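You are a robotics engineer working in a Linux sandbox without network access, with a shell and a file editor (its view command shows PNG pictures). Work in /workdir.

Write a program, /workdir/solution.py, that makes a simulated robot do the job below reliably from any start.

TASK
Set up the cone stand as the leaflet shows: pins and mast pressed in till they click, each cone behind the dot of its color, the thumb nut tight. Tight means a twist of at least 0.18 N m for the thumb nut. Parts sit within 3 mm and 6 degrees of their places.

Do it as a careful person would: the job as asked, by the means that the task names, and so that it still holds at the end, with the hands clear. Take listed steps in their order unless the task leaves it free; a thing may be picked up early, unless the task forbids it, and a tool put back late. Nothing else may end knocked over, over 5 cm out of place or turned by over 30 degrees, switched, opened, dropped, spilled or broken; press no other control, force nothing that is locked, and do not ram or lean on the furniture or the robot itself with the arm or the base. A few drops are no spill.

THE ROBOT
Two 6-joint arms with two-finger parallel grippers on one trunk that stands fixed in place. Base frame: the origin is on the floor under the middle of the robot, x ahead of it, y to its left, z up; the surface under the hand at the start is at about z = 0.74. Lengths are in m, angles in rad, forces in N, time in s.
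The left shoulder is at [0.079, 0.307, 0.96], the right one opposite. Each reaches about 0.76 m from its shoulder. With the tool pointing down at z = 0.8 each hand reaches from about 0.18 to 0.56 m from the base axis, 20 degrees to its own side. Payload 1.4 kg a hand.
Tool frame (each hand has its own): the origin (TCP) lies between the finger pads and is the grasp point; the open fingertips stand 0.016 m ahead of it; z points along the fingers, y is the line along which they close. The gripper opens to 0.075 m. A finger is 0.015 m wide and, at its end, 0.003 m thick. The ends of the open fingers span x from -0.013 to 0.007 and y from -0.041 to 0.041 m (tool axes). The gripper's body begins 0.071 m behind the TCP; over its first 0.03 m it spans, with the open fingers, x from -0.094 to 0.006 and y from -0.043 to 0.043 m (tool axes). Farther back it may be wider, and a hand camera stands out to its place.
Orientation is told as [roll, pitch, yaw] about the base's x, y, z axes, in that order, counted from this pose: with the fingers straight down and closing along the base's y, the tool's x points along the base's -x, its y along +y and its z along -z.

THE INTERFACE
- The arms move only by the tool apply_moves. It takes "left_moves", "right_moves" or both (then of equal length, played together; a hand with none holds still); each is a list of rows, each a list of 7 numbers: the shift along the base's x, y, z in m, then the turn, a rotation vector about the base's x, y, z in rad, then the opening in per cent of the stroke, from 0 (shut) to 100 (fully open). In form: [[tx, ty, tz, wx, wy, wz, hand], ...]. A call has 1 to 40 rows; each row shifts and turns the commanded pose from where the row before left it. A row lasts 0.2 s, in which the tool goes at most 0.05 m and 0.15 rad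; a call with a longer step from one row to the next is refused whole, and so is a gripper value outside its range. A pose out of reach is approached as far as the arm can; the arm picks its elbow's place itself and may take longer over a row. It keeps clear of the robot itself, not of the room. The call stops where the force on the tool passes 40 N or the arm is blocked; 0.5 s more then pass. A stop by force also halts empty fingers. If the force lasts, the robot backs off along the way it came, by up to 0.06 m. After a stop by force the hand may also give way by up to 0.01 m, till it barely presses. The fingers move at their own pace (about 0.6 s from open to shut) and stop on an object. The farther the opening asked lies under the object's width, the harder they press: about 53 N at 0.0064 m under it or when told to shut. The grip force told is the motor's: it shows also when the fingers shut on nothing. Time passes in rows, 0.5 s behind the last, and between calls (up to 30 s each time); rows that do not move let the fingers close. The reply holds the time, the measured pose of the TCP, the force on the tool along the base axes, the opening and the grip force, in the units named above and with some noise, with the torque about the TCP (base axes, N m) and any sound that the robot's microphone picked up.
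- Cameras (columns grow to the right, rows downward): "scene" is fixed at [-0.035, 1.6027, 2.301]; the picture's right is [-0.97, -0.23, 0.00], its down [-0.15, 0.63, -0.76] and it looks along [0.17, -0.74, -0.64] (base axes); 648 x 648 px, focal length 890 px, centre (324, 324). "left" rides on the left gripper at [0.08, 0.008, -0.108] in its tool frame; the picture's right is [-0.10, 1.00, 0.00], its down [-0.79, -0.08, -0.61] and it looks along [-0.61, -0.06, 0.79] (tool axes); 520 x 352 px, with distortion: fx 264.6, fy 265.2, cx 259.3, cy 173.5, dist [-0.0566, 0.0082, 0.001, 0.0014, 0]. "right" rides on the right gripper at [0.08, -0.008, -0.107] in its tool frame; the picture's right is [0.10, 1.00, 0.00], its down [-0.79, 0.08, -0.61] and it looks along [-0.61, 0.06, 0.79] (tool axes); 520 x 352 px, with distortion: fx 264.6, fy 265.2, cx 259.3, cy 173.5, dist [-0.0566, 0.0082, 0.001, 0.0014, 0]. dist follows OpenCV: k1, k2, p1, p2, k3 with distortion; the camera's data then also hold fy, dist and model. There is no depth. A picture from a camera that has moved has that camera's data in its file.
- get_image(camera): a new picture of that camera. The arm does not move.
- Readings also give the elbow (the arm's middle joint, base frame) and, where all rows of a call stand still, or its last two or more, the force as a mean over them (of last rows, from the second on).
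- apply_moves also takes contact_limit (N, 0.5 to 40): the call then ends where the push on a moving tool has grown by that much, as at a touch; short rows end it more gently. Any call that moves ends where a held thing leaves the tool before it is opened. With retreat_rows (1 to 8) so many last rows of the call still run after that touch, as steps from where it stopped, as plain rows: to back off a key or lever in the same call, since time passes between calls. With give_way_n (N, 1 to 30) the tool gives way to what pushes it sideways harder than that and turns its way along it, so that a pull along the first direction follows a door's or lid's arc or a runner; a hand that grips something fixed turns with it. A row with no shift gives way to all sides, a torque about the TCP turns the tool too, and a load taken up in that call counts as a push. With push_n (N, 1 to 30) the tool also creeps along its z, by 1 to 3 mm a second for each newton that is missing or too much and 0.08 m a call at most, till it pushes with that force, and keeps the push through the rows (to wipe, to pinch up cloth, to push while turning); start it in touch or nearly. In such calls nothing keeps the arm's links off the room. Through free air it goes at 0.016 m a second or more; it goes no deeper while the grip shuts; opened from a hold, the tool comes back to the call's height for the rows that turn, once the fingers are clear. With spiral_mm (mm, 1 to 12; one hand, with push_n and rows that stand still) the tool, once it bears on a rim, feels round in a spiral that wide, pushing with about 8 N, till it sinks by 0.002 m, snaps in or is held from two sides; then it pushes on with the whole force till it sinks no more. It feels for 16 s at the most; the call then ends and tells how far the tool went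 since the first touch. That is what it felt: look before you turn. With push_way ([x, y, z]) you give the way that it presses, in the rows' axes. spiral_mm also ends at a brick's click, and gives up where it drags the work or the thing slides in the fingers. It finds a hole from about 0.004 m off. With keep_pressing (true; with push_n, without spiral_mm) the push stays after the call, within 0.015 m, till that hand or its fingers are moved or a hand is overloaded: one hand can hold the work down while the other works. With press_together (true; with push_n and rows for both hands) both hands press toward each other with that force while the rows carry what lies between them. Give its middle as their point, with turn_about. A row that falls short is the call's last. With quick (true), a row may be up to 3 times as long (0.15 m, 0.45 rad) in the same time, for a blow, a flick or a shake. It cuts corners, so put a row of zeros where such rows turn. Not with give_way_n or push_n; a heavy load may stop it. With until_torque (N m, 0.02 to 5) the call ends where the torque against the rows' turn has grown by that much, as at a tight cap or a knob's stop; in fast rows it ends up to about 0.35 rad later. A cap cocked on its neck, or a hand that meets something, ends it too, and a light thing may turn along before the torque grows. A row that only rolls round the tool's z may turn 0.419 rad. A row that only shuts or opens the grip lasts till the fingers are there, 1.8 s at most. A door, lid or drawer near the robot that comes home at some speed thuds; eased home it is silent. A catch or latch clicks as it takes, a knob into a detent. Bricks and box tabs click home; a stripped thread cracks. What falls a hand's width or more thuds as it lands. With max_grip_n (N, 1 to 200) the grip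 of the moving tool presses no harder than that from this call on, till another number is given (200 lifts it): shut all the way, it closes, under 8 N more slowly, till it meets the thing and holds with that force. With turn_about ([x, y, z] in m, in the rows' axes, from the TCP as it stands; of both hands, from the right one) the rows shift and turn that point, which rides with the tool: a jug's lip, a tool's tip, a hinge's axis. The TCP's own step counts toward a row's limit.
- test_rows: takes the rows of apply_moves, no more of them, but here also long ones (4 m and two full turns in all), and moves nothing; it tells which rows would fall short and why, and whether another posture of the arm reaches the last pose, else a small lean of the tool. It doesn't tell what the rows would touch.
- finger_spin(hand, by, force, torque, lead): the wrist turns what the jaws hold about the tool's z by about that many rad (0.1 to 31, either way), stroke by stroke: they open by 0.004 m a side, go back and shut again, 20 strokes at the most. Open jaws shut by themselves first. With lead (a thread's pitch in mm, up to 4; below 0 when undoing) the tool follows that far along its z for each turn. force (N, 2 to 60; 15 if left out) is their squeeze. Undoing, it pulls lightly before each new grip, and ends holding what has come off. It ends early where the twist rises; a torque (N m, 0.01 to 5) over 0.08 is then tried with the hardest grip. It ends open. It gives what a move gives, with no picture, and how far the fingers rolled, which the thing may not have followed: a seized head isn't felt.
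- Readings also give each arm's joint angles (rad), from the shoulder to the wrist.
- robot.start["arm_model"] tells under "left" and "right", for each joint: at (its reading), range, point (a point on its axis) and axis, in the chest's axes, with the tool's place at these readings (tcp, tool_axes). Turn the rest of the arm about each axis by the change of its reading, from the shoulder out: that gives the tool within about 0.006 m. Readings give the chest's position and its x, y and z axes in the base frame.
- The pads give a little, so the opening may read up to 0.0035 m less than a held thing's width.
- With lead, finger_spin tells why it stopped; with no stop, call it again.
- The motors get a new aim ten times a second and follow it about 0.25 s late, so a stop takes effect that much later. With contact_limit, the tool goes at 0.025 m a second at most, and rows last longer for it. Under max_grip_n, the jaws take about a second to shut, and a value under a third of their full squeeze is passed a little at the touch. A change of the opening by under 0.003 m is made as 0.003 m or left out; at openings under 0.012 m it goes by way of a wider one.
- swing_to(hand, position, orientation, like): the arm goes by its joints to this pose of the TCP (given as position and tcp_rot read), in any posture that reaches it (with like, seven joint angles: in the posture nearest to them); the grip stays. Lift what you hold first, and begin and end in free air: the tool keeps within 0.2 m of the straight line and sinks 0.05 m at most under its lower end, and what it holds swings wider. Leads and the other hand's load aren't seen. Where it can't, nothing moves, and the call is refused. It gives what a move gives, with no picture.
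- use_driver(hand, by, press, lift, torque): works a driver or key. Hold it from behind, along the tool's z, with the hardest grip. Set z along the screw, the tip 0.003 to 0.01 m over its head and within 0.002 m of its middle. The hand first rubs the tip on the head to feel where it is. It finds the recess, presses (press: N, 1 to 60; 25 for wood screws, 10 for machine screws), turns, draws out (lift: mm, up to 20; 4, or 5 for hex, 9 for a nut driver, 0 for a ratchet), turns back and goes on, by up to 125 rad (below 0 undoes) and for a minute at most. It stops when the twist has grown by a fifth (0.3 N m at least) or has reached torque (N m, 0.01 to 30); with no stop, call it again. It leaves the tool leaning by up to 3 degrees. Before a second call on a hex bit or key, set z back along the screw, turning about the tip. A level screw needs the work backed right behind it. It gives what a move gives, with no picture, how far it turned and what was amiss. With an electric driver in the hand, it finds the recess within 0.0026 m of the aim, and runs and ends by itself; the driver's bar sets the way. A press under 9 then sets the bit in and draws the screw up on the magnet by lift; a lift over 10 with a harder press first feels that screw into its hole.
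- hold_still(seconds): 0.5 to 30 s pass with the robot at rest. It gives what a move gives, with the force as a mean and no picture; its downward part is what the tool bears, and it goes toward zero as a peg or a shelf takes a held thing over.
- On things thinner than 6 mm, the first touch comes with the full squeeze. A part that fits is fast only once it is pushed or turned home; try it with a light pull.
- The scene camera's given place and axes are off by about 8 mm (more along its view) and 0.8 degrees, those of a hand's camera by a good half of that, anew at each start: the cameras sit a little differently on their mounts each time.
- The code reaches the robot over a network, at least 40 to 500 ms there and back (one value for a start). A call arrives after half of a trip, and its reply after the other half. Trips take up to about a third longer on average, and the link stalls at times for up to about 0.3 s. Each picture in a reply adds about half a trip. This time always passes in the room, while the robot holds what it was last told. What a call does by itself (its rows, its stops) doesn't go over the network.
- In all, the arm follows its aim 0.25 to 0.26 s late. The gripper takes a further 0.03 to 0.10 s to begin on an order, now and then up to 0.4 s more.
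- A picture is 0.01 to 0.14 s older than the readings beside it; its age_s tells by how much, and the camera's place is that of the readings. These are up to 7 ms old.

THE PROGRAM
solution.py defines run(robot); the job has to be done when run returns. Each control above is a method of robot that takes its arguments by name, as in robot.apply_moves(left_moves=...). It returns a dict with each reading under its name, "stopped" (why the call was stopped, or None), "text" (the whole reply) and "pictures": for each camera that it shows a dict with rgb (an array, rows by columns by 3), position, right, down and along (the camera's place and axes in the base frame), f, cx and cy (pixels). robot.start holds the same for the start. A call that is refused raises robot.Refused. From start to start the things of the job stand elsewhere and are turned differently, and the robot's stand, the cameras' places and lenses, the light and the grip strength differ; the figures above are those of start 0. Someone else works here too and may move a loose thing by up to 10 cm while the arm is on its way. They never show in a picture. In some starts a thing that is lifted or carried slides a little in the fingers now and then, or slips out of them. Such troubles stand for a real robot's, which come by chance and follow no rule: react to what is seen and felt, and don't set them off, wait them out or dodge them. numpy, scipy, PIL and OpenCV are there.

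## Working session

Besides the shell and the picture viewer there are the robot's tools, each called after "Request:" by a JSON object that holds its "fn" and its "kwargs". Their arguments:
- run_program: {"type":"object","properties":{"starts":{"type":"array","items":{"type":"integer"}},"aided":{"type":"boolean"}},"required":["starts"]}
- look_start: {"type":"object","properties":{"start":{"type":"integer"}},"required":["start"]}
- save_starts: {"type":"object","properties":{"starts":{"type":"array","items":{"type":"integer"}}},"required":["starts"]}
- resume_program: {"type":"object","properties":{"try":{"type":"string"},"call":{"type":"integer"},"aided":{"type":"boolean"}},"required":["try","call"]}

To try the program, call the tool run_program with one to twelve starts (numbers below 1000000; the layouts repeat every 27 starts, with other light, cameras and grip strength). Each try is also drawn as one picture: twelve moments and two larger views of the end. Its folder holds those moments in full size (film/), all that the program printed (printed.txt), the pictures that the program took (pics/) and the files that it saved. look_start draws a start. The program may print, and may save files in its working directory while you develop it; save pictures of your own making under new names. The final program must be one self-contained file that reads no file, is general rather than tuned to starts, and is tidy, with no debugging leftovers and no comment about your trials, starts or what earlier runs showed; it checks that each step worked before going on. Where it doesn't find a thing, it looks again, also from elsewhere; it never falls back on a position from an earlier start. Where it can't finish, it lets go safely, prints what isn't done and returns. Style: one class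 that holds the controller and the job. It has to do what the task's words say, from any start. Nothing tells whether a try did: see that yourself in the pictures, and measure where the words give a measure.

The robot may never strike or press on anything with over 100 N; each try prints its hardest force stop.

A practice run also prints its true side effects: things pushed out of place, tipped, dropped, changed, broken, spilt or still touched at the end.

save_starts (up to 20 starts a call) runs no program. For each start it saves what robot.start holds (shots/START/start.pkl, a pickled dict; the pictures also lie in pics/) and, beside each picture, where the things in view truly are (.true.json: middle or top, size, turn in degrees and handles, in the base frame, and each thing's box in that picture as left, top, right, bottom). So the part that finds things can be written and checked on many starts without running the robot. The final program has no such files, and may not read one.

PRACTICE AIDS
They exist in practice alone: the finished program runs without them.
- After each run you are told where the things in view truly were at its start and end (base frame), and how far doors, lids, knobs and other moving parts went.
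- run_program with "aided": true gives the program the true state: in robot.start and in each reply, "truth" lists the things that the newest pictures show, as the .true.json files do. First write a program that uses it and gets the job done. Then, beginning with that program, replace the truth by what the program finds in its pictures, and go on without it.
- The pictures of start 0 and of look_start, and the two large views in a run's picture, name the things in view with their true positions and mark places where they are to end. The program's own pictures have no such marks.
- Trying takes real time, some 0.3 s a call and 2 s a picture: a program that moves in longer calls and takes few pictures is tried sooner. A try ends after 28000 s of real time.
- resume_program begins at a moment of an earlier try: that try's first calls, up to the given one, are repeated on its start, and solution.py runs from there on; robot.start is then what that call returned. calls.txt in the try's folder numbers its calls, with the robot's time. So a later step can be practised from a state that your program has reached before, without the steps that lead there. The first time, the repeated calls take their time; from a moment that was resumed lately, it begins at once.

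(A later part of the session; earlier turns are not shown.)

```bash
cd /workdir && cat src/f_plan.py
```

```text
    # ---- planning a grasp

    def grasp_pose(self, part, way):
        """The tool's pose for taking a part.

        A way gives the hand's azimuth in the part's frame, its lean, its roll, the share of the part's
        tilt that it follows, and how far past the part's middle it grips.
        """
        spec, stance = GRIPS[part.kind], part.frame @ part.stance
        tipped, tilt = np.cross(UP, stance[:3, 2]), tilt_of(stance)
        level = turn(-unit(tipped) * tilt * (1 - way.follow * (tilt > 5 * DEG)))
        frame = pose(carry(stance @ spin(way.azimuth), (way.past, 0, spec.height)), level @ stance[:3, :3])
        tool = frame @ spin(way.azimuth) @ about_x(way.roll) @ hand_pose((0, 0, 0), 0, way.lean) @ shift(z=-spec.ahead)
        tips = balls_at(tool, hand_balls(part.wide)[:FINGER_BALLS])
        up, low = frame[:3, 2], TABLE + 2 * MM
        if part.fallen:
            up, low = UP, min(self.ground(place_of(frame)), frame[2, 3] - FALLEN_SECTIONS[part.kind][1] * MM)
        return pose(up * max(0.0, low - (tips[:, 2] - tips[:, 3]).min())) @ tool

    def ease(self, hand, tools, opening, others, own, least=None):
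        """Up to 1: how much room the joints and the hand have at all of some poses; 0 if too little.

        Only the gripper's body has to keep clear of the blocks called own.
        """
        poses, least = [], least or self.least
        for tool in tools:
            poses.append(self.joints(hand, tool))
            if joint_room(poses[-1]) < 0.25 * least:
                return 0.0
        worst = 1.0
        for q in poses:
            balls = self.balls(hand, q, opening, False)
            worst = min(worst, joint_room(q) / 0.2, clearance(balls, others) / 0.015,
                        clearance(balls[FINGER_BALLS:], own) / 0.015)
            if balls[0, 0] < 0.33:    # the robot keeps off its own body by its readings
                worst = min(worst, clearance(balls_at(forward(hand.side, q)[0], hand_balls(opening)), TRUNK) / 0.015 - 0.33)
            if worst < least:
                return 0.0
        return worst * (1 - 0.04 * abs(poses[0][5]) - 0.1 * abs(poses[0][4] - math.pi / 2))

    def surroundings(self, part, place=None):
        """The blocks of other things, and those of a part and of what it sits in or goes into."""
        parent = part.parent if place is None else place.parent
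        spot = (part.frame if place is None else place_frame(place))[:2, 3]
        near = [p for p in self.parts if p is part or p.frame is not None and parent is not None and (
            p is self.base is parent or p.kind != 'rack' and norm(p.frame[:2, 3] - spot) < 0.01)]
        if place is None and parent is None and self.ground(carry(part.frame, UP * GRIPS[part.kind].height)) > RIM:
            near.append(self.base)
        own = [piece for p in near if p is not part or place is None for piece in blocks_of(p)]
        return np.array(self.blocks(near)), np.array([floor(TRAY - 0.004)] + self.rims + own)

    def taking(self, hand, part, way, others, own, least=None):
        """The ease of a grasp; it is less near a tray's rim, out of the camera's sight, or like one that failed."""
        spec, tool = GRIPS[part.kind], self.grasp_pose(part, way)
        tools = [tool, shift(z=spec.lift) @ tool, tool @ shift(z=-0.045), tool @ shift(z=-0.09)]
        raised = (tool[2, 3] - carry(part.frame, UP * spec.height)[2]) * part.fallen
        ease = 0.0 if raised > 0.011 else self.ease(hand, tools, part.wide, others, own, least) * (1 - 10 * raised)
        if ease == 0:
            return ease
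        if tool[2, 3] < RIM + 0.04:
            tips = np.vstack([balls_at(tool, hand_balls(width)[:FINGER_BALLS]) for width in (part.wide, spec.width)])
            ease *= np.clip(0.6 + clearance(tips, self.rims) / 0.01, 0.25, 1)
        for start, loss in ((tools[2], 0.8), (tools[3], 0.4)) if tool[0, 3] < 0.3 else ():
            if clearance(np.linspace([*place_of(start @ hand.mount), 0], [*place_of(tool), 0], 16), TRUNK) < 0.003:
                ease *= loss
        misses = [gap(failed, tool) for other, failed in self.failures if other is hand]
        return ease * 0.3 ** sum(norm(miss[:3]) < 0.02 and norm(miss[3:]) < 12 * DEG for miss in misses)

    def styles(self, part, fetching):
        """Each hand's name with each lean and offset that it may hold a part with."""
        grips = [(lean, 0) for lean in GRIPS[part.kind].leans] + FETCHING.get(part.kind, []) * fetching
        if part.fallen:
            grips = [(lean, 0) for lean in RIGHTING + LEVEL * fetching]
        return [(hand.name, *grip) for hand in self.hands for grip in grips]

    def takings(self, part, fetching=False):
        """For each style: the ease of the best way to take a part, and that way."""
        spec, blocks, tilt, found = GRIPS[part.kind], self.surroundings(part), tilt_of(part.frame @ part.stance), {}
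        fits = [(1, 0)] + [(0.5, 0), (0, 0)] * (tilt > 5 * DEG and not part.fallen)
        fits += [(1, roll) for roll in (-9, 9, -17, 17) + (-24, 24) * fetching if part.parent is None]
        for name, lean, past in self.styles(part, fetching):
            hand, best = self.hands[name == 'right'], (0.0, None)
            for follow, roll in fits:
                worth = 1 - (abs(roll) + (1 - follow) * tilt / DEG) / 30
                for azimuth in spec.azimuths if worth > best[0] else ():
                    way = Record(azimuth=azimuth * DEG, lean=lean * DEG, follow=follow, roll=roll * DEG, past=past * MM)
                    best = max(best, (worth * self.taking(hand, part, way, *blocks), way), key=lambda pair: pair[0])
            found[name, lean, past] = best
        return found

    def settings(self, hand, part, grip, place):
        """The ease of setting a part down at a place, for each turn about the place's z."""
        spec, blocks, eases = GRIPS[part.kind], self.surroundings(part, place), {}
        for angle in spec.turns:
            tool = place_frame(place) @ spin(angle * DEG) @ inverse(grip)
            tools = [tool, shift(z=place.entry + HOVER) @ tool, tool @ shift(z=-0.05)]
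            askew = abs(tool[2, 1]) > (0.15 if lies(place.seat) else 0.85)
            eases[angle] = 0.0 if askew else self.ease(hand, tools, spec.width + 0.014, *blocks)
        return eases

    @staticmethod
    def widest_stroke(eases):
        """The longest run of turns (degrees, lowest and highest) that are all easy."""
        runs = [list(run) for easy, run in itertools.groupby(range(-360, 360, 15), lambda a: eases[a % 360] > 0.35)
                if easy]
        longest = max(runs, key=len, default=[0])
        return longest[0], longest[-1]

    def leaving(self, part, place):
        """A function that tells, for a style, the ease of the best way to set a part down at a place."""
        return functools.lru_cache(None)(lambda name, *grip: max(
            self.settings(self.hands[name == 'right'], part, plain_grip(part, *grip), place).values()))

    def softness(self, hand, tool, point):
        """How far the command has to lead for each newton that a point is pressed down with."""
        q = self.joints_for(hand, tool)
        pressing = q + lead_for(hand.side, q, point, -UP)
        return norm(place_of(forward(hand.side, pressing)[0]) - place_of(forward(hand.side, q)[0]))

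    def firm_plan(self, part):
        """The grasp of a part in its place that presses it best, or turns it farthest at a stroke."""
        plans = []
        for (name, lean, _), (ease, way) in self.takings(part).items():
            hand = self.hands[name == 'right']
            if ease > 0 and part is self.nut:
                low, high = self.widest_stroke(self.settings(hand, part, plain_grip(part, lean), part.place))
                middle = Record(azimuth=(low + high) / 2 * DEG, lean=lean * DEG, follow=1, roll=0, past=0)
                way = middle if self.taking(hand, part, middle, *self.surroundings(part)) else way
                ease = min(ease, 0.5) * min(high - low, 165) / 165 * (1 - 0.012 * lean)
            elif ease > 0:
                ease = min(ease, 0.5) * MM / self.softness(hand, self.grasp_pose(part, way), place_of(part.frame))
            plans.append(Record(part=part, hand=hand, way=way, ease=ease))
        best = max(plans, key=lambda plan: plan.ease)
        if best.ease == 0:
            raise RuntimeError(f'there is no way to fasten the {part.kind}')
        return best

    def pair_up(self, part, place, takings, leaving):
        """The best plan that takes a part to a place; its ease is 0 if there is none."""
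        def ease(style):
            _, lean, past = style
            upright = max(0.4, 1 - 0.012 * abs(lean - GRIPS[part.kind].leans[0]))
            central = 0.85 - abs(past) / (18 + 2.5 * SHAPES[part.kind][0][1]) if past else 1
            return takings[style][0] and min(takings[style][0], leaving(*style)) * upright * central

        style = max(takings, key=ease)
        return Record(part=part, place=place, hand=self.hands[style[0] == 'right'], way=takings[style][1], ease=ease(style))

    def next_plan(self, parts, places):
        """Shares places out among parts and chooses what to do first: far places before near ones."""
        takings = [self.takings(part) for part in parts]
        leavings = [self.leaving(parts[0], place) for place in places]
        table = [[self.pair_up(part, place, taking, leaving) for place, leaving in zip(places, leavings)]
                 for part, taking in zip(parts, takings)]
        choices = [[row[k] for row, k in zip(table, order)] for order in itertools.permutations(range(len(places)))]
        plans = max((plans for plans in choices if all(p.part.colour == p.place.colour for p in plans)),
                    key=lambda plans: sum(math.log(plan.ease + 0.01) for plan in plans))
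        return max(plans, key=lambda plan: (
            min(plan.ease, 0.4), round(norm(place_of(place_frame(plan.place)) - shoulder(plan.hand.side)), 2),
            plan.ease))

    def spare_places(self, part, keep_out=()):
        """Places on the ground where a part can be set down: standing, lying as it fell, or tipped to right itself."""
        seats = [] if part.kind in RACK_SEATS or part.overturned else self.free_seats(part, np.eye(4), keep_out)[:20]
        for yaw in (0, 90, 180, 270) if lies(part.frame) else ():
            seats += self.free_seats(part, spin(yaw * DEG) @ FALLEN.get(part.kind, TIPPED), keep_out)[:5]
        return [new_place(part.kind, None, seat) for seat in seats]

    def free_seats(self, part, posture, keep_out):
        """Poses on free, level ground for a part in a posture, the best first."""
        half = abs(carry(posture, HULLS[part.kind]))[:, :2].max(0) + 0.012 * part.overturned
        reach = np.int32(np.minimum(half + 0.008, 0.75 * half + 0.015) / CELL) * 2 + 1
        blocks, spots = np.array(self.clutter + self.part_blocks([part]) + list(keep_out)), []
        for ground, height in ((self.bare, TABLE), (self.tray, TRAY)):
            level = cv2.erode(np.uint8(ground), np.ones(reach, np.uint8))[::3, ::3] > 0
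            for x, y in CELLS[::3, ::3][level]:
                away = math.hypot(x - 0.06, abs(y) - 0.3)
                if 0.24 < away < 0.55:
                    room = clearance(balls_at(shift(x, y, height) @ posture, BALLS[part.kind]), blocks)
                    if room > 0.012:
                        spots.append((abs(away - 0.36) + 0.25 * abs(y) + 0.2 * norm(part.frame[:2, 3] - (x, y))
                                      - 4 * min(room, 0.045), x, y, height))
        chosen = []
        for _, *spot in sorted(spots):
            if all(math.dist(spot, other) > 0.045 for other in chosen):
                chosen.append(spot)
        return [shift(*spot) @ posture for spot in chosen]

    def spare_place(self, part):
        """Where a held part can be put down for now; as a last resort, just where it was taken."""
        places = self.rack_places(part) + self.spare_places(part) + [new_place(part.kind, None, part.origin @ part.grip)]
        for self.least, place in itertools.product((ROOMY, BARELY), places):
            if max(self.settings(part.hand, part, part.grip, place).values()) > 0:
                return place
        raise RuntimeError(f'there is no place to put the {part.kind} down')

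    def spare_plan(self, part, places, keep_out=()):
        """A plan that sets a part down on the ground, from where it can reach one of its places; or None."""
        takings = {style: taking for style, taking in self.takings(part, True).items() if taking[0] > 0}
        onward = [self.leaving(part, place) for place in places]
        origin, best = part.frame, None
        for place in self.spare_places(part, keep_out) if takings else ():
            plan = self.pair_up(part, place, takings, self.leaving(part, place))
            if plan.ease > (best.ease if best else 0) and places and not part.overturned:
                part.frame = place.seat
                again = self.takings(part)
                plan.ease = min(plan.ease, max(self.pair_up(part, None, again, leaving).ease for leaving in onward))
                part.frame = origin
            if best is None or plan.ease > best.ease:
                best = plan
            if best.ease > 0.55:
                break
        return best if best and best.ease > 0 else None

    def clearing_plan(self, part):
        """A plan that takes away what keeps the hands from a part, or None.  The mast waits in its socket."""
        near = [other for other in self.parts if other is not part and other.kind in ORDER[1:] and not other.place
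                and other.moves < 3 and norm(other.frame[:2, 3] - part.frame[:2, 3]) < 0.25]
        for other in sorted(near, key=lambda other: norm(other.frame[:2, 3] - part.frame[:2, 3])):
            frame, other.frame = other.frame, None
            helps = any(ease for ease, _ in self.takings(part, True).values())
            other.frame = frame
            if helps:
                plan = (self.next_plan([other], self.free_places('mast')) if other is self.mast
                        else self.spare_plan(other, [], [block(part.frame, 0, 0, 0.14, TABLE, TABLE + 0.1)]))
                if plan and plan.ease > 0:
                    return plan
        return None

    def best_move(self, parts, places):
        """The plan for the next of some parts, or for a move that makes it easier."""
        plan = self.next_plan(parts, places)
        if plan.ease < 0.35 and plan.part.moves < 2 or plan.ease == 0 and plan.part.moves < 9:
            spare = self.spare_plan(plan.part, [place for place in places if place.colour == plan.part.colour])
            if spare and spare.ease > 1.4 * plan.ease:
                return spare
        return plan if plan.ease > 0 else self.clearing_plan(plan.part) or plan
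```

```bash
cd /workdir && sed -n 1,270p src/g_job.py
```

```text
    # ---- taking a part

    def grasp(self, plan):
        """Closes the fingers on a part, which they follow by sight on their way in; returns its grip."""
        part, hand, spec = plan.part, plan.hand, GRIPS[plan.part.kind]
        self.failures.append((hand, self.grasp_pose(part, plan.way)))
        self.park(self.other(hand))
        self.open_to(hand, part.wide)
        self.travel(hand, self.grasp_pose(part, plan.way) @ shift(z=-0.09))
        seen = False
        for back in (0.04, 0.0):
            seen |= self.sight(plan, 0.012)
            if not seen and back == 0:
                raise RuntimeError(f'the {part.kind} does not show ahead of the fingers')
            self.slide(hand, self.grasp_pose(part, plan.way) @ shift(z=-back))
        self.sight(plan, 0.005)
        for _ in range(2):
            goal = self.grasp_pose(part, plan.way)
            if norm(place_of(goal) - place_of(self.tool(hand))) > 2 * MM:
                self.follow(hand, [self.joints_for(hand, goal)] * 2)
        grip = inverse(self.tool(hand)) @ part.frame
        miss = carry(grip, UP * spec.height) - carry(inverse(goal) @ part.frame, UP * spec.height)
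        if abs(miss[1]) > (part.wide - spec.width) / 2 - MM or norm(miss) > 0.012:
            raise RuntimeError(f'the fingers did not get round the {part.kind}')
        self.shut(hand, spec.force)
        if not 0.65 * spec.width < hand.opening < spec.width + 0.007:
            self.open_to(hand, max(part.wide, hand.opening + 0.01))
            self.back_off(hand)
            if part.parent is None:
                self.forget(part)
            raise RuntimeError(f'the fingers did not close on the {part.kind}')
        self.failures.pop()
        return grip

    def hold(self, plan):
        part, hand = plan.part, plan.hand
        grip = self.grasp(plan)
        part.grip = part.hold = between_pads(part, grip)
        part.holds = [part.hold, shift(y=-carry(grip, UP * GRIPS[part.kind].height)[1]) @ grip]
        part.hand, hand.load, part.doubt, part.origin = hand, part, None, self.tool(hand)

    def take(self, plan):
        """Lifts a part clear of where it stands, and measures how it lies in the fingers."""
        part, hand, lift = plan.part, plan.hand, GRIPS[plan.part.kind].lift
        if plan.ease == 0:
            self.forget(part)
            raise RuntimeError(f'there is no way to take the {part.kind}')
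        self.hold(plan)
        part.moves += 1
        start, low, self.clicked = self.tool(hand), part.frame[2, 3], False
        if part.parent is self.rack and not self.draw_out(part, start, (SUNK[part.kind, 'rack'] - 5) * MM):
            self.bear(hand, start, place_of(part.grip), [0 * UP] * 3)
            self.release(part)
            raise RuntimeError(f'the {part.kind} sticks in the rack')
        part.parent = None
        self.slide(hand, shift(z=lift) @ start, 0.007)
        self.measure(part)
        risen = part.frame[2, 3] - low
        if risen < lift - 7 * MM:
            self.slide(hand, shift(z=lift - risen) @ self.tool(hand), 0.007)

    def draw_out(self, part, start, rise):
        """Draws a part up in short steps, so that the rack stays down if it sticks; tells whether it came."""
        hand, stalls, point = part.hand, 0, place_of(part.grip)
        while stalls < 5:
            before = self.tool(hand)[2, 3] - start[2, 3]
            if before > rise:
                return True
            self.bear(hand, shift(z=before + 0.009) @ start, point, [0.3 * stalls * UP] * (5 if stalls else 2), 0.8 * stalls)
            stalls += self.tool(hand)[2, 3] - start[2, 3] < before + 0.003
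            self.note('    draw', stalls, (place_of(self.tool(hand)) - place_of(start)) * 1000, turn_of(self.tool(hand) @ inverse(start)) / DEG)
        return False

    def sight(self, plan, reach):
        """Makes sure by a picture that the part has not moved and the grasp has room; tells whether the part shows."""
        part, shot = plan.part, self.look(plan.hand)
        loose = part.parent in (None, self.rack)
        base = None if loose else self.see_base(shot)
        self.check_surroundings(shot)
        there = base is not None or self.relocate(part, shot, reach)
        if base is not None:
            part.frame = base @ inverse(self.base.frame) @ part.frame
        if there is False and (loose or reach > 0.01):
            if loose:
                self.forget(part)
            raise RuntimeError(f'the {part.kind} is not where it was')
        if self.taking(plan.hand, part, plan.way, *self.surroundings(part), BARELY) == 0:
            raise RuntimeError(f'there is no room to take the {part.kind} that way')
        return bool(there)

    # ---- setting a part down

    def deliver(self, part, place):
        """Carries a held part to its place, fits it there and lets go."""
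        hand = part.hand
        self.park(self.other(hand))
        angle = self.best_turn(part, place)
        hovers = [self.seated(part, place, angle, place.entry + rise) for rise in (0.035, 0.022, HOVER)]
        self.travel(hand, next((tool for tool in hovers if joint_room(self.joints(hand, tool)) > 0.04), hovers[-1]))
        self.insert(part, place, angle)
        self.finish(part, place, firm=False)

    def best_turn(self, part, place):
        """The angle at which a held part goes to its place with the most room and in the best view."""
        eases, turns = self.settings(part.hand, part, part.grip, place), []
        low, high = self.widest_stroke(eases) if part is self.nut else (0, 0)
        if high > low:
            return (low + high) / 2 * DEG
        for angle in sorted(eases, key=eases.get, reverse=True):
            if eases[angle] > 0.75 * max(eases.values()) and all(abs(wrap(angle - other, 360)) > 40 for other in turns):
                turns.append(angle)
        if len(turns) < 2 or not place.lookouts:
            return max(eases, key=eases.get) * DEG
        return DEG * max(turns[:3], key=lambda angle: eases[angle] + self.lookouts(
            part, place, self.seated(part, place, angle * DEG))[1])

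    def refit(self, part):
        """Takes a firm hold of a part that is in its place but not yet home, and brings it home."""
        place = part.place
        if part.refits >= 4:
            raise RuntimeError(f'the {part.kind} does not go home')
        self.hold(self.firm_plan(part))
        part.refits += 1
        if part is self.nut:    # should it need another hold, that is to be a different one
            self.failures.append((part.hand, self.tool(part.hand)))
        if not place.free:
            self.insert(part, place, min(np.multiply(GRIPS[part.kind].turns, DEG),
                                         key=lambda angle: abs(wrap(angle - self.angle(part, place)))))
        self.finish(part, place, firm=True)

    @staticmethod
    def seated(part, place, angle, height=0.0, peck=(0, 0, 0)):
        """The tool's pose with a held part turned by an angle, at a height above its seat."""
        return shift(*peck[:2], height) @ place_frame(place) @ spin(angle + peck[2]) @ inverse(part.grip)

    def height(self, part, place):
        """How far a held part is above its seat."""
        return (self.tool(part.hand) @ part.grip)[2, 3] - place_frame(place)[2, 3]

    def angle(self, part, place):
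        """How far a held part is turned against its seat."""
        return heading(inverse(place_frame(place)) @ self.tool(part.hand) @ part.grip)

    def astray(self, part, place):
        """Whether a held part is too far to the side to be in its place."""
        return norm((self.tool(part.hand) @ part.grip)[:2, 3] - place_frame(place)[:2, 3]) > 2 * MM + 2 * place.slack

    def insert(self, part, place, angle):
        """Lines a held part up with its place and lowers it, again and again till it is in."""
        part.place = part.parent = None
        lookouts, _ = self.lookouts(part, place, self.seated(part, place, angle))
        self.measure(part, place, lookouts)
        for attempt, peck in enumerate(PECKS):
            if attempt % 3 == 0 or self.astray(part, place):
                self.line_up(part, place, angle, peck, lookouts)
            elif self.height(part, place) > place.entry - 4 * MM:
                self.hover(part, place, angle, peck)
            self.work_down(part, place, self.seated(part, place, angle, 0.0, peck))
            if place.parent is None:
                return
            self.measure(part, place, lookouts)
            if self.clicked or self.height(part, place) < place.deep and not self.astray(part, place):
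                part.place = None if place.parent is self.rack else place
                return
        raise RuntimeError(f'the {part.kind} does not go in')

    def misfit(self, part, place, angle, peck):
        """How far a held part is from hovering just above where it will touch; up to 1 is near enough."""
        miss = gap(self.seated(part, place, angle, place.entry + 3 * MM, peck) @ part.grip, self.tool(part.hand) @ part.grip)
        return max(norm(miss[:2]) / place.slack, abs(miss[2]) / (3 * MM), norm(miss[3:]) / (1.5 * DEG))

    def hover(self, part, place, angle, peck):
        """Brings a held part, by the readings, to just above where it will touch."""
        hand, wanted = part.hand, self.seated(part, place, angle, place.entry + 3 * MM, peck)
        if norm(gap(wanted, self.tool(hand))[:2]) > 0.03 and self.height(part, place) > place.entry:
            self.travel(hand, shift(z=HOVER) @ wanted)
        for again in range(4):
            self.stroke(hand, wanted)
            self.note('    stroke', gap(wanted @ part.grip, self.tool(hand) @ part.grip) * ((1000,) * 3 + (57,) * 3), 'sag', hand.sag * 1000, 'lag', hand.lag * 1000)
            if self.misfit(part, place, angle, peck) < 1 + again / 4:
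                return

    def line_up(self, part, place, angle, peck, lookouts):
        """Brings a held part, by sight, to just above where it will touch."""
        for attempt in range(4):
            self.hover(part, place, angle, peck)
            self.measure(part, place, lookouts, 2)
            if self.misfit(part, place, angle, peck) < 1.8 + attempt / 3:
                return

    def work_down(self, part, place, goal):
        """Lowers a part as far as it goes, shaking or scrubbing it where it sticks."""
        stalls = 0
        for _ in range(20):
            before = self.height(part, place)
            inside = before < place.entry - 0.005
            aim = max(before - (0.025 if inside and place.slack > 0.8 * MM else 0.008), place.free - 3 * MM)
            if inside and stalls % 2:
                self.scrub(part, shift(z=aim) @ goal, 0.7 * (stalls - 1))
            else:
                self.press(part, shift(z=aim) @ goal, [1.5 * stalls] * (6 if stalls else 3), 0.8 * stalls)
            now = self.height(part, place)
            stalls = 0 if now < (before + aim) / 2 - MM else stalls + 1
            if now < place.free + 0.5 * MM or stalls > (1 if now > place.entry - 3 * MM else 3) or (
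                    stalls and self.astray(part, place)):
                return

    def press(self, part, goal, forces, wiggle=0.0, quick=False):
        """Pushes a held part down, with one force a row."""
        return self.bear(part.hand, goal, place_of(part.grip), [-UP * force for force in forces], wiggle, quick)

    def scrub(self, part, goal, force):
        """Presses a held part lightly down while the hand twists it to and fro and bears round its sides."""
        hand, frame, path, pushes = part.hand, goal @ part.grip, [], []
        for k in range(1, 17):
            side = 1.3 * math.sin(math.pi * k / 16) * np.array([math.cos(1.2 * k), math.sin(1.2 * k), 0])
            path.append(self.joints_for(hand, frame @ spin(4.5 * DEG * math.sin(math.pi * k / 4)) @ inverse(part.grip)))
            pushes.append(lead_for(hand.side, path[-1], place_of(frame), side - UP * force))
        self.follow(hand, path, pushes)

    def finish(self, part, place, firm):
        """Fastens a part that is in, lets go and checks it.  Only a firm hold is strained to its limit."""
        hand = part.hand
        if part.place is not None and part.kind == self.unfitted()[0].kind:
            part.done = not place.free or (self.screw_down if part is self.nut else self.press_home)(part, place, firm)
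        self.release(part, place)
        self.confirm(part, hand)

    def press_home(self, part, place, firm):
        """Presses harder and harder, and tells whether the part has clicked home."""
        goal = self.seated(part, place, self.angle(part, place))
        most = (0.26 if firm else 0.19) / self.softness(part.hand, goal, place_of(place_frame(place)))
        for peak in (15, 21, 27, 32, 37, 42):
            if peak > most or self.clicked:
                break
            if self.press(part, goal, peak * PULSE, quick=peak > 25) == OUT_OF_REACH:
                self.failures.append((part.hand, goal))
                break
        if firm and not self.clicked:
            self.measure(part, place, self.lookouts(part, place, goal)[0])
            return part.refits > 2 and abs(self.height(part, place)) < 1.5 * MM
        return self.clicked

    def screw_down(self, nut, place, firm):
        """Turns the nut clockwise, stroke by stroke, till it stands fast from the start of a stroke."""
        hand, spec, force, resisted = nut.hand, GRIPS['nut'], GRIPS['nut'].force, False
        low, high = np.multiply(self.widest_stroke(self.settings(hand, nut, nut.grip, place)), DEG)
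        if high - low < (10 if firm else 85) * DEG:
            return False
        middle, marks = (low + high) / 2, np.linspace(high - 15 * DEG, low, math.ceil((high - low) / (40 * DEG) + 0.6))
        at = middle + wrap(self.angle(nut, place) - middle)
        height = nut.seat[2, 3] - place.seat[2, 3] if firm else place.free
        nut.grip = pose(UP * spec.ahead, nut.grip[:3, :3]) @ shift(z=-spec.height)

        def astray():
            return norm(gap(self.seated(nut, place, at, max(height, NUT_CLEAR)), self.tool(hand))[:3])

        def swing(end, push=None):
            """Turns the hand about the stud, clear of the bar; returns the twist that it reads at the end."""
            nonlocal at
            if hand.adrift or astray() > 0.01:
                raise RuntimeError('the hand has strayed from the nut')
            tools = [self.seated(nut, place, angle, max(height, NUT_CLEAR))
                     for angle in np.linspace(at, end, int(abs(end - at) / 0.135) + 2)]
            path, stud = [self.joints_for(hand, tool) for tool in tools[1:] + tools[-1:]], place_of(place_frame(place))
            self.follow(hand, path, None if push is None else [lead_for(hand.side, q, stud, -UP * push) for q in path])
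            lag = turn_of(self.tool(hand) @ inverse(tools[-1]))[2]
            self.note(f'    swing {at/DEG:.0f}->{end/DEG:.0f} h {height*1000:.1f} Tz {hand.torque[2]:.2f} lag {lag:.3f} open {hand.opening*1000:.1f} F {force:.0f}', (place_of(self.tool(hand)) - place_of(tools[-1])) * 1000)
            at = end
```

```bash
cd /workdir && sed -n 270,520p src/g_job.py
```

```text
            at = end
            return (hand.torque[2] + lag * JOINT_STIFFNESS[5]) / 2

        def go_back():
            self.open_to(hand, spec.width + 0.013)
            for _ in range(3):
                swing(high)
                if astray() < 2.5 * MM:
                    break

        self.park(self.other(hand))
        self.lodge(nut, place, height)
        go_back()
        idle = {mark: swing(mark, 0.0) for mark in marks}
        for stroke in range(int(10 * 2 * math.pi / (high - low)) + 10):
            go_back()
            self.shut(hand, force)
            for mark in marks if height < 1.3 * PITCH or resisted or stroke == 0 else marks[-1:]:
                fall = PITCH * (at - mark) / (2 * math.pi)
                twist = swing(mark, 3.0 if height > place.free - PITCH else 0.0) - idle[mark]
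                if twist > STIFF:
                    break
                height = max(0.0, height - fall)
                self.lodge(nut, place, height)
            if resisted and twist > TIGHT and mark == marks[0]:
                return True
            resisted = twist > STIFF
            if height < PITCH or resisted:    # the grip is made as hard as the twist needs, and no harder
                force = max(36, min(60, force * (1.2 if (resisted or height == 0) and twist < 1.2 * TIGHT else 1)))
        return False

    def release(self, part, place=None):
        """Lets go of a part at a place, or where it sits, and backs off."""
        hand, place = part.hand, place or part.place or new_place(part.kind, part.parent, part.seat)
        rest = self.height(part, place) if part.parent is None else part.seat[2, 3] - place.seat[2, 3]
        self.open_to(hand, max(hand.opening, GRIPS[part.kind].width) + 0.014)
        part.hand = hand.load = None
        self.lodge(part, place, np.clip(rest, 0, place.free) * (not part.done))
        self.back_off(hand)

    def confirm(self, part, hand):
        """Checks by sight that a part has stayed where it was put."""
        shots = [self.look(hand)]
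        if part.place is None:
            tipped = part is self.bar and tilt_of(part.frame) > 30 * DEG
            if tipped or not self.relocate(part, shots[0], 0.008):
                self.forget(part)
            return
        shots.append(self.look(self.other(hand)))
        for shot in shots:
            self.see_base(shot)
        for shot in shots:
            self.mark_gripper(shot)
        fit = self.fit_against_stand(part, part.frame, spread(MM, MM, 3 * MM, 0.02, 0.02, 0.04), shots, outline_of(part))
        self.note('confirm', part.kind, np.round(fit.shares, 2).tolist(), fit.step * ((1000,) * 3 + (57,) * 3))
        if max(fit.shares) < 0.35 and not self.relocate(part, shots[0], 0.008):
            self.forget(part)
            raise RuntimeError(f'the {part.kind} has not stayed in its place')
        unsure = fit.step[2] > 2.2 * MM or part is self.nut and max(fit.shares) < 0.5
        if part.done and part.kind not in RACK_SEATS and unsure and part.refits < 2 + (part is self.nut):
            part.done = False
            self.lodge(part, part.place, max(0.0, fit.step[2]))

    # ---- bringing the base within reach

    def base_goal(self):
        """Where the base can be pulled to, between the trays and on the table; None if it may stay."""
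        start = self.base.frame
        rim = frame_lines(0 * UP, *BASE_HALF, (16, 8))[:, :3]
        trays = cv2.dilate(np.uint8(self.tray), square(7))
        near = self.depth - 0.7 * max(0.0, -0.06 - start[1, 3])    # the left arm has to reach its socket
        for pull in np.arange(start[0, 3] - near, 0.039, -0.005):
            for side in (0.0, 0.007, -0.007, 0.014, -0.014, 0.021, -0.021):
                goal = shift(-pull, side) @ start
                swept = np.vstack([carry(shift(-pull * share, side * share) @ start, rim) for share in (0.4, 0.7, 1)])
                front = carry(goal, line((-0.048, -0.13, 0), (-0.048, 0.13, 0), 20)[:, :3])
                if not on_map(trays, swept).any() and on_map(self.bare, front).mean() > 0.8:
                    return goal
        return None

    def bring_base_near(self):
        """Pulls the base toward the robot if the arms could not reach over its mast."""
        while self.pulls < 4 and (goal := self.base_goal()) is not None:
            swept = [block(frame, *BASE_HALF, 0.0, TABLE, TABLE + 0.1)
                     for frame in (goal, shift(*(place_of(goal) + place_of(self.base.frame)) / 2) @ spin(heading(goal)))]
            loose = [part for part in self.parts if part.kind in ('holder', 'cone', 'bar', 'nut') and not part.place
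                     and clearance(balls_at(part.frame, BALLS[part.kind]), swept) < 0.008]
            if loose:
                plan = self.spare_plan(loose[0], [], swept)
                if plan is None:
                    self.pulls += 4
                    return
                self.take(plan)
                self.deliver(plan.part, plan.place)
                self.find_lost()
            else:
                self.pull_base(goal)

    def pull_base(self, goal):
        handles = [self.socket] * (not self.mast.place) + [part for part in self.parts if part.done and part.kind in ('pin', 'mast')]
        move, plans = goal @ inverse(self.base.frame), []
        for handle in handles:
            for (name, *_), (ease, way) in self.takings(handle).items():
                hand = self.hands[name == 'right']
                if ease > 0 and joint_room(self.joints(hand, move @ self.grasp_pose(handle, way))) > 0.05:
                    plans.append(Record(part=handle, hand=hand, way=way, ease=ease - 3 * abs(handle.seat[1, 3])))
        if not plans:
            self.pulls += 4
            return
        plan = max(plans, key=lambda plan: plan.ease)
        hand, before = plan.hand, self.base.frame
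        self.grasp(plan)
        self.pulls += 1
        if norm(gap(before, self.base.frame)[:2]) < 0.01:
            start = self.tool(hand)
            self.drag(hand, move @ start)
            self.state[-3:-1] += (place_of(self.tool(hand)) - place_of(start))[:2]
            self.put(self.base, on_table(*self.state[-3:]))
        self.open_to(hand, plan.part.wide)
        self.back_off(hand, 0.06)
        self.seek_base(hand)

    def drag(self, hand, goal):
        """Takes the tool to a pose level with it, by tugs as hard as what it holds needs."""
        force, way = 10.0, unit((place_of(goal) - place_of(self.tool(hand))) * (1, 1, 0))
        for _ in range(16):
            rest = (place_of(goal) - place_of(self.tool(hand))) @ way
            if rest < 0.008 or force > 30:
                return
            step = min(rest, 0.024)
            self.bear(hand, pose((step - rest) * way) @ goal, 0 * UP, np.outer(PULSE, force * way))
            moved = rest - (place_of(goal) - place_of(self.tool(hand))) @ way
            self.note(f'    drag {force:.0f} rest {rest*1000:.1f} moved {moved*1000:.1f}', gap(goal, self.tool(hand)) * ((1000,) * 3 + (57,) * 3), hand.force)
            force += max(0.0, 4 * (0.8 - moved / step))

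    # ---- the job

    def all_places(self):
        places = [new_place('mast', self.base, pose(SOCKET - UP * 0.024), 24, 5, 15, 2, 0.6),
                  new_place('bar', self.mast, shift(z=0.162), 28, 0, 2.8, 2, 0.6),
                  new_place('nut', self.bar, shift(z=0.016), 12, 6.5, 9.2, 1, 0.6)]
        for hole, colour in zip(HOLES, self.colours):
            places += [new_place('pin', self.base, pose(hole - UP * 0.012), 12, 4, 8, 1, 0.6),
                       new_place('holder', self.base, pose(hole), 70, 0, 3, 1, 1.0),
                       new_place('cone', self.base, pose(hole + UP * 0.0035), 66, 0, 3, 1, 1.5, colour)]
        return places

    def free_places(self, kind):
        return [place for place in self.places
                if place.kind == kind and all(part.place is not place for part in self.parts)]

    def unfitted(self):
        """The parts that are not yet home, in the leaflet's order."""
        return [part for kind in ORDER for part in self.parts if part.kind == kind and not part.done]

    def fit_next(self):
        """Fits one more part, or moves one to where it can be taken better."""
        self.find_lost()
        kind, self.least = self.unfitted()[0].kind, ROOMY
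        parts, places = [part for part in self.unfitted() if part.kind == kind], self.free_places(kind)
        held = next((hand.load for hand in self.hands if hand.load), None)
        if held is None:
            self.bring_base_near()
            for part in parts:
                if part.place:
                    self.refit(part)
                    return
            plan = self.best_move(parts, places)
            if plan.ease == 0:
                self.least = BARELY
                plan = self.best_move(parts, places)
            behind = carry(inverse(self.base.frame), plan.part.middle)[0] - BASE_HALF[0]
            if plan.ease == 0 and plan.part.fallen and 0 < behind < 0.04:    # the base is to make room
                self.depth, self.pulls = self.base.frame[0, 3] - 0.042, 2
            self.take(plan)
            held, places = plan.part, [plan.place]
        elif held is self.mast:
            places = self.free_places('mast')
        options = [(max(self.settings(held.hand, held, held.grip, place).values()), place) for place in places
                   if place.kind == held.kind and (place.parent is None or place.colour == held.colour)]
        ease, place = max(options, key=lambda option: option[0], default=(0, None))
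        self.deliver(held, place if ease > 0 else self.spare_place(held))

    def check_hold(self, hand):
        """Raises if the hand's load has left the fingers."""
        part = hand.load
        if part is not None and hand.order == 0 and hand.opening < 0.6 * GRIPS[part.kind].width:
            if part.place or part.parent:
                self.release(part)
            else:
                part.frame, part.hand, hand.load = self.tool(hand) @ part.grip, None, None
                self.forget(part)
            raise RuntimeError(f'the {part.kind} has left the fingers')

    def recover(self):
        """Frees both hands from whatever they touch, and looks for the base."""
        for hand in sorted(self.hands, key=lambda hand: hand.load is not None):
            self.stay(hand, 2)
            self.check_hold(hand)
            if hand.load and (hand.load.place or hand.load.parent):
                self.release(hand.load)
            tool, room_at = self.tool(hand), self.gauge(hand)
            if hand.load is not None:
                ways = [shift(z=rise) @ tool for rise in (0.08, 0.05, 0.03)]
            else:
                self.open_to(hand, max(hand.opening + 0.012, 0.02))
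                ways = [tool @ shift(z=-back) for back in (0.06, 0.03)]
            ways = [way for way in ways if joint_room(q := self.joints(hand, way)) > 0.02 and room_at(q) > room_at(hand.q)]
            if ways and room_at(hand.q) < 0.02:
                self.slide(hand, ways[0], 0.007)
            if hand.load is None:
                self.park(hand)
        self.seek_base(min(self.hands, key=lambda hand: hand.load is not None))

    def persist(self, step):
        """Does a step; if it fails, recovers and does it again."""
        for attempt in range(ATTEMPTS):
            try:
                if attempt:
                    self.recover()
                return step()
            except Exception as trouble:
                print(f'Trouble: {trouble}.')
        raise RuntimeError('a step keeps failing')

    def let_go(self):
        """Sets down what is held and takes both hands clear."""
        for hand in self.hands:
            if hand.load is not None:
                self.deliver(hand.load, self.spare_place(hand.load))
        for hand in self.hands:
            self.park(hand)

    def run(self):
        try:
            self.persist(self.survey)
            for _ in range(40):
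                if self.unfitted():
                    self.persist(self.fit_next)
        except RuntimeError as trouble:
            print(f'Giving up: {trouble}.')
        try:
            self.persist(self.let_go)
        except RuntimeError:
            print('The hands could not be cleared.')
        missing = [part.kind for part in self.unfitted()]
        print('Not fitted: ' + ', '.join(missing) if missing else 'The cone stand is set up.')


def run(robot):
    ConeStand(robot).run()
```

```bash
cd /workdir && cat src/e_see.py
```

```text
    # ---- finding the parts

    def survey(self):
        """Calibrates both arms, maps the ground and finds all parts."""
        for hand in self.hands:
            self.slide(hand, shift(z=1.01 - self.tool(hand)[2, 3]) @ self.tool(hand), 0.03)
        shots = []
        for hand in self.hands:
            self.seek_base(hand)
            shots += self.calibrate(hand, (0.36, 0.42, 0.48), 3)
            for view in HIGH_VIEWS:
                shots.append(self.high_view(hand, *view))
                self.see_base(shots[-1])
        self.study(shots)
        self.find_lost()
        self.places, self.ceiling = self.all_places(), TRAY
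        for hand in self.hands[::-1]:
            self.park(self.other(hand))
            self.calibrate(hand, (0.2, 0.25), 3)

    def study(self, shots):
        for shot in shots:
            self.mark_gripper(shot)
        for part in self.lost():
            self.identify(part, shots)
        views = [(shot, self.masked(shot)) for shot in shots]
        trays, self.bare, self.tray = ground_map(ground_colours(views), self.base.frame)
        self.levels = np.where(self.tray, TRAY, TABLE)
        self.rims = [floor(TABLE - 0.01)] + [rim for tray in trays for rim in rim_blocks(tray)]
        self.clutter = clutter_blocks(self.bare | self.tray, self.base.frame[0, 3] + 0.12)
        known = np.uint8(self.bare | self.tray | (norm(CELLS - self.base.frame[:2, 3]) < 0.16))
        self.field = cv2.erode(cv2.morphologyEx(known, cv2.MORPH_CLOSE, square(7)), square(5)) * (
            1 - cv2.dilate(tint_map(views, self.levels + 6 * MM, 'steel'), square(3)))

    def ground(self, points):
        """The height of what is under some points: the base, a tray or the table."""
        local = (points[..., :2] - self.base.frame[:2, 3]) @ self.base.frame[:2, :2]
        return np.where((abs(local) < BASE_HALF).all(-1), TABLE + BASE_TOP, on_map(self.levels, points))

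    def lost(self):
        return [part for part in self.parts if part.frame is None and part.parent is None]

    def find_lost(self):
        """Looks from above for the parts whose places are not known, nearest views first."""
        if not self.lost():
            return
        near, shots = self.lost()[0].last, []

        def distance(hand, view):
            x, y, yaw, lean = view
            ahead = 0.35 * math.tan((lean + 19) * DEG) - 0.1
            return math.hypot(x + ahead * math.cos(yaw * DEG) - near[0],
                              y + ahead * math.sin(yaw * DEG) + hand.side * near[1])

        for hand, view in sorted(itertools.product(self.hands, HIGH_VIEWS + MORE_VIEWS),
                                 key=lambda pair: distance(*pair))[:16]:
            self.park(self.other(hand))
            shots.append(self.high_view(hand, *view))
            if len(shots) % 2 == 0:
                for part in self.lost():
                    last = part.last
                    self.identify(part, shots[-6:])
                    dropped = part.frame is not None and part.moves and (part.fallen or part is self.bar and not part.parent)
                    if dropped and not self.inspect(part):
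                        self.field[norm(CELLS - part.middle[:2]) < 0.04] = 0
                        part.frame, part.last = None, last
                if not self.lost():
                    return
        raise RuntimeError(f'the {self.lost()[0].kind} is not found')

    def identify(self, part, shots):
        """Searches some shots for a lost part: on the whole table and, once it was handled, in the seats for it."""
        views, places, best, last = [(shot, self.masked(shot)) for shot in shots], [], (0.5, None, None), part.last
        if part.moves:
            places = [place for place in self.free_places(part.kind) if place.colour == part.colour] + self.rack_places(part)
        for place in places + [new_place(part.kind, None, frame) for frame in self.likely_frames(part, views)]:
            sure = best[0] > 0.75 and not lies(best[2])
            if not sure and (place.parent is None or place.parent.frame is not None):
                part.parent, part.frame = place.parent, place_frame(place)
                fit = self.fit_resting(part, shots, 0.012 if place.parent is None else 0.002)
                if fit is not None and (share := fit.share - 0.15 * (place.parent is not None)) > best[0]:
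                    best = share, place, fit.frame
        part.parent, part.frame, part.last = None, None, last
        _, place, frame = best
        if place is not None and place.parent is None:
            self.put(part, frame)
        elif place is not None:
            self.lodge(part, place, place.free)
            part.place = None if place.parent is self.rack else place

    def likely_frames(self, part, views):
        """Where the views suggest that a part stands or, once it was handled, has fallen over."""
        searches = []
        if part.kind in SECTIONS:
            searches.append((SECTIONS[part.kind], 1, [np.eye(4)] + [ON_EDGE] * (part is self.bar and part.moves > 0)))
        if part.kind in FALLEN and self.places and (part.colour or len(views) > 4):
            searches.append((FALLEN_SECTIONS[part.kind], 1 if part.colour else self.field,
                             [spin(yaw) @ FALLEN[part.kind] for yaw in (0, math.pi)]))
        return [frame @ posture for (tint, *section), allowed, postures in searches
                for frame in likely_places(views, self.ground(CELLS), allowed, part.colour or tint, section)
                for posture in postures]

    def close_shots(self, part):
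        """Pictures from three sides, each with as much of a part in view as can be."""
        options, shots = [], []
        for hand in self.hands:
            other = self.other(hand)
            rest = self.joints_for(other, rest_pose(other.side))
            for tool in self.view_poses(hand, part.middle, (0.2, 0.26, 0.33), (-5, 8, 20, 32, 44), range(-75, 76, 25), [rest]):
                shot = self.foresee(hand, tool, rest)
                options.append(Record(hand=hand, tool=tool, way=unit(place_of(shot.camera) - part.middle),
                                      worth=sight_of(shot, self.masked(shot, part), OUTLINES[part.kind], part.frame)))
        for option in sorted(options, key=lambda option: -option.worth):
            hand = option.hand
            if len(shots) < 3 and hand.load is None and all(
                    norm(unit(place_of(shot.camera) - part.middle) - option.way) > 0.45 for shot in shots):
                self.park(self.other(hand))
                if self.route(hand, hand.q, self.joints(hand, option.tool)) is not None:
                    self.travel(hand, option.tool)
                    shots.append(self.look(hand))
        return shots

    def inspect(self, part):
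        """Finds out from close by just how a dropped part lies, and tells whether it is there."""
        shots = self.close_shots(part)
        if not shots:
            return True
        fit = self.fit_dropped(part, shots)
        self.put(part, fit.frame)
        return np.mean(fit.shares) > 0.45

    def fit_dropped(self, part, shots):
        """Fits a part that may rest on something and lie either way round; the bar may lie flat or on either edge."""
        views, outline = [(shot, self.masked(shot, part)) for shot in shots], OUTLINES[part.kind]
        bar, flip, pivot = part is self.bar, part.rolled(math.pi), pose(part.middle)
        across = unit(np.cross(part.frame[:3, 1 if bar else 2], UP))
        slants = [pivot @ pose(rotation=turn(angle * DEG * across)) @ inverse(pivot)
                  for angle in (range(-4, 5, 2) if bar else range(-24, 25, 3))]
        lyings = [part.roll + DEG * np.add(edge, (-24, -12, 0, 12, 24)) for edge in (0, 90, -90)] if bar else [[0], [math.pi]]
        fits = []
        for angles in lyings:
            frames = [slant @ part.frame @ part.rolled(angle) for slant in slants for angle in angles]
            start = best_shift(views, frames, outline, grid(2.5 * MM, 0.01, 0.01, 0.015))
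            lever = transport(inverse(start) @ pivot)
            fits.append(self.fit_against_stand(part, start, lever @ spread(*[0.004] * 3, *[0.06] * 3) @ lever.T, shots, outline))
        fit = max(fits, key=lambda fit: sum(sight.hits - 0.6 * sight.count for sight in fit.sights) if bar else np.mean(fit.shares))
        self.note('  inspect', part.kind, [(np.round(fit.shares, 2).tolist(), round(sum(sight.hits - 0.6 * sight.count for sight in fit.sights))) for fit in fits])
        if part.kind in RACK_SEATS and evidence(fit.sights, flip, np.eye(4)) > evidence(fit.sights, np.eye(4), flip):
            fit.frame = fit.frame @ flip
        return fit

    def rack_places(self, part):
        """The rack's empty seats for a part."""
        taken = [place_of(other.seat) for other in self.parts if other.kind == part.kind and other.parent is self.rack]
        return [new_place(part.kind, self.rack, seat, SUNK[part.kind, 'rack'], 0, 8, 1, 1.0)
                for seat in RACK_SEATS.get(part.kind, ())
                if self.rack.frame is not None and all(norm(place_of(seat) - other) > 0.02 for other in taken)]

    def fit_resting(self, part, shots, reach):
        """Fits a part that is not held in its three best shots; None if none shows enough of it."""
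        outline = outline_of(part)
        views = [(shot, self.masked(shot, part)) for shot in shots]
        sights = [sight_of(*view, outline, part.frame) for view in views]
        views = [views[k] for k in np.argsort(sights)[-3:] if sights[k] > max(12, 0.3 * max(sights))]
        if not views:
            return None
        tilt = 0.15 if part.parent is None and part.kind in ('holder', 'bar', 'nut') else 0.015
        starts = [part.frame @ part.rolled(roll) for roll in ((0, -0.4, 0.4) if part is self.bar and not part.parent else (0,))]
        offsets = grid(max(0.7 * MM, reach / 10), reach, reach, 0)
        doubt = spread(*np.minimum((0.005, 0.005, 0.003), 0.7 * reach), tilt, tilt, 0.06 if part.parent is None else 0.002)
        if lies(part.frame):    # one end may rest on something, which only several shots can tell
            lever = transport(inverse(part.frame) @ pose(part.middle))
            doubt = lever @ (doubt + spread(0, 0, 0.005, 0.1, 0.1, 0) * (len(views) > 1)) @ lever.T
        return max((fuse([match(view, outline, start, offsets, doubt) for view in views]) for start in starts),
                   key=lambda fit: fit.share)

    def relocate(self, part, shot, reach):
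        """Refits a part near where it was, and tells whether it is there; None if it is hidden.

        A slim part shows its distance badly, so what it stands in is fitted first.
        """
        if part.parent is self.rack and part.kind in RACK_SEATS:
            stand = self.block if part is self.mast else self.rack
            fit = self.fit_resting(stand, [shot], reach)
            self.note(fit.share if fit else 0)
            if fit is not None and fit.share > 0.5:
                self.put(self.rack, fit.frame @ inverse(stand.frame) @ self.rack.frame)
                reach = 0.0015
        fit = self.fit_resting(part, [shot], reach)
        if fit is None:
            return None
        if fit.share > 0.45 and not part.place:
            self.put(part, fit.frame)
        return bool(fit.share > 0.45)

    def check_surroundings(self, shot):
        """Raises if a loose part that should show in a shot has been moved."""
        moved = []
        for part in self.parts:
            if part.kind not in SECTIONS or part.frame is None or part.parent or part.hand:
                continue
            if not 0.03 < carry(inverse(shot.camera), place_of(part.frame))[2] < 0.35:
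                continue
            _, pixels, normals, _ = trace(shot, part.frame, outline_of(part))
            pixels = pixels - 5 * normals
            seen = in_view(shot, pixels, self.masked(shot, part))
            if seen.sum() > 25 and seen.mean() > 0.4:
                tinted = sample(tint_mask(shot, part.colour or SECTIONS[part.kind][0]), pixels)[seen].mean()
                if tinted < 0.35 and self.relocate(part, shot, 0.012) is False:
                    moved.append(part)
        for part in moved:
            self.forget(part)
        if moved:
            raise RuntimeError(f'the {moved[0].kind} has been moved')

    # ---- measuring a held part

    def landmarks(self, shot, subject, lever):
        """Sights of the base and of the other parts fixed to it; lever(frame) gives their levers."""
        sights = [sighting(shot, self.masked(shot), base_outline, self.base.frame, lever(self.base.frame))]
        done = [part for part in self.parts if part.done]
        for part in [self.socket] + done:
            covered = any(other.kind == 'cone' and norm(other.frame[:2, 3] - part.frame[:2, 3]) < 0.01 for other in done)
            if part.kind in ('socket', 'pin', 'mast', 'bar') and part is not subject and not covered:
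                sights.append(sighting(shot, self.masked(shot, part), outline_of(part), part.frame, lever(part.frame)))
        return [sight for sight in sights if sight_of(shot, sight.hidden, sight.outline, sight.frame) > 1]

    def fit_against_stand(self, part, frame, doubt, shots, outline):
        """Fits a part along with the stand in some shots, whose cameras are each a little off.

        The unknowns are six-vectors: the part's move, then each shot's tool's error.  A held part
        shares the error of the last shot, which is its own hand's.
        """
        count, tools = len(shots), [self.tool(shot.hand, shot.q) for shot in shots]

        def lever(index, at, by):
            return np.kron(np.eye(count + 1)[index], transport(inverse(at) @ by))

        own = lever(0, frame, frame)
        whole = own + lever(count, frame, tools[-1]) if part.hand else own
        sights, marks = [], []
        for k, (shot, tool) in enumerate(zip(shots, tools), 1):
            hidden = shot.hidden if shot.hand is part.hand else self.masked(shot, part)
            sights.append(sighting(shot, hidden, outline, frame, whole - lever(k, frame, tool)))
            marks += self.landmarks(shot, part, lambda at: -lever(k, at, tool))
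        step, after = adjust(sights + marks, block_diag(doubt, *[TOOL_DOUBT] * count))
        return Record(frame=frame @ nudge(whole @ step), step=step[:6], doubt=after[:6, :6], sights=sights, marks=marks,
                      shares=[sight.share for sight in sights if sight.count > 12] or [0.0])

    def fit_held(self, part, shots, outline):
        """Fits a held part where it was held, and also seeks it as having slid or turned in the fingers."""
        tool, lever, slim = self.tool(part.hand), transport(inverse(part.hold)), part.kind in RACK_SEATS
        roll, pitch = (0.01, 0.03) if slim else (0.04, 0.05)
        loose = lever @ spread(0.002, 0.001, 0.003, roll, pitch, roll) @ lever.T
        start = tool @ part.hold
        fit = self.fit_against_stand(part, start, loose if part.doubt is None else part.doubt + 0.1 * loose, shots, outline)
        if slim or min(fit.shares) < 0.8:
            holds = [part.hold] + [hold for hold in part.holds if norm(gap(hold, part.hold)[3:]) > 6 * DEG]
            frames = [tool @ about_y(angle * DEG) @ hold for hold in holds for angle in range(-24, 25, 2)]
            axis = fit.frame[:3, 2]
            offsets = np.array([aside * np.cross(tool[:3, 1], axis) + along * axis for aside in range(-6, 7)
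                                for along in np.arange(-45 if slim else -18, 18.1, 1.5)]) * MM
            views = [(shot, shot.hidden if shot.hand is part.hand else self.masked(shot, part)) for shot in shots]
            slid = best_shift(views, frames, outline, offsets)
            wide = self.fit_against_stand(part, slid, loose, shots, outline)
            self.note('   wide', np.round(fit.shares, 2).tolist(), np.round(wide.shares, 2).tolist(), gap(fit.frame, wide.frame) * ((1000,) * 3 + (57,) * 3))
            margin = 0.04 if slim and gap(fit.frame, wide.frame)[2] < -8 * MM else 0.1
            if np.mean(wide.shares) > np.mean(fit.shares) + margin:
                fit, start = wide, slid
        if max(fit.shares) > 0.6:
            part.hold = inverse(tool) @ start @ nudge(fit.step)
            part.doubt = 2 * fit.doubt if len(shots) > 1 else part.doubt
        return fit

    def measure(self, part, place=None, lookouts=(), most=1):
        """Measures a held part against its place, with its own camera and from the nearest lookouts."""
        hand, witness, shots, sunk = part.hand, self.other(part.hand), [], -1
        for lookout in sorted(lookouts, key=lambda tool: norm(gap(self.tool(witness), tool)))[:most]:
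            if norm(gap(self.tool(witness), lookout)[:3]) > 0.02:
                self.travel(witness, lookout)
            shots.append(self.look(witness))
        self.check_hold(hand)
        shots.append(self.look(hand))
        if place is not None and place.parent is not None:
            for shot in shots:
                self.see_base(shot)
            for shot in shots:
                self.mark_gripper(shot)
            if part.kind in RACK_SEATS:
                sunk = place.entry - self.height(part, place)
        part.frame = self.tool(hand) @ part.grip
        fit = self.fit_held(part, shots, outline_of(part, sunk))
        count, hits = sum(mark.count for mark in fit.marks), sum(mark.hits for mark in fit.marks)
        self.note('measure', part.kind, np.round(fit.shares, 2).tolist(), f'marks {hits}/{count}', 'grip', gap(part.frame, fit.frame) * ((1000,) * 3 + (57,) * 3))
        if place is not None and place.parent is not None and count > 60 and hits < 0.4 * count:
            raise RuntimeError('the stand does not show where it was')
        if max(fit.shares) < 0.4:
            raise RuntimeError(f'the {part.kind} does not show in the fingers')
        part.frame, part.grip = fit.frame, inverse(self.tool(hand)) @ fit.frame

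    def lookouts(self, part, place, seated):
        """Poses for the other hand from which its camera sees a held part, its place and the base; and their worth."""
        if not place.lookouts:
            return [], math.inf
        hand, witness = part.hand, self.other(part.hand)
        meeting = carry(place_frame(place), UP * place.entry)
        target = meeting - UP * min(0.08, 0.45 * max(0.0, meeting[2] - TABLE - 0.09))
        hover = self.joints_for(hand, shift(z=place.entry + 3 * MM) @ seated)
        arm = [hover] + [q for tool in (shift(z=place.entry + 0.035) @ seated, seated, seated @ shift(z=-0.05))
                         if (q := self.joints(hand, tool)) is not None]
        blocks = self.part_blocks([self.base, self.socket, place.parent, self.mast])
        balls, options = self.balls(hand, hover, load=part is self.bar), []
        for tool in self.view_poses(witness, target, (0.19, 0.23, 0.27, 0.32, 0.38), (5, 17, 28, 38, 46),
                                    range(-90, 91, 10), arm):
            eye = place_of(tool @ witness.mount)
            ray = np.c_[np.linspace(target, eye, 36)[2:29], np.zeros(27)]
            if min(clearance(ray, blocks), apart(ray, balls)) > 0.004:
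                way, shot = unit(eye - meeting), self.foresee(witness, tool, hover)
                base, held = (in_view(shot, trace(shot, *subject)[1]) for subject in (
                    (self.base.frame, base_outline), (self.tool(hand, hover) @ part.grip, OUTLINES[part.kind])))
                shown = 0.2 * (base.mean() + held.mean()) + 0.4 * min(1.0, held.sum() / 25)
                options.append(Record(tool=tool, way=way, cost=norm(eye - meeting) + 0.3 * way[2] - shown))
        own = [carry(self.tool(hand, hover), place_of(hand.mount)) - meeting] * (place.lookouts == 1)

        def worth(chosen):
            ways = [math.atan2(way[1], way[0]) for way in own + [option.way for option in chosen]]
            crossing = abs(math.sin(ways[0] - ways[1])) if len(ways) == 2 else 0.0
            return min(0.8, crossing) - sum(option.cost for option in chosen)

        while True:
            best = max(itertools.combinations(options, min(place.lookouts, len(options))), key=worth)
            barred = [option.way for option in best
                      if self.route(witness, witness.q, self.joints(witness, option.tool)) is None]
            if not barred:
                return [option.tool for option in best], worth(best)
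            options = [option for option in options if norm(option.way - barred[0]) > 0.1]
```

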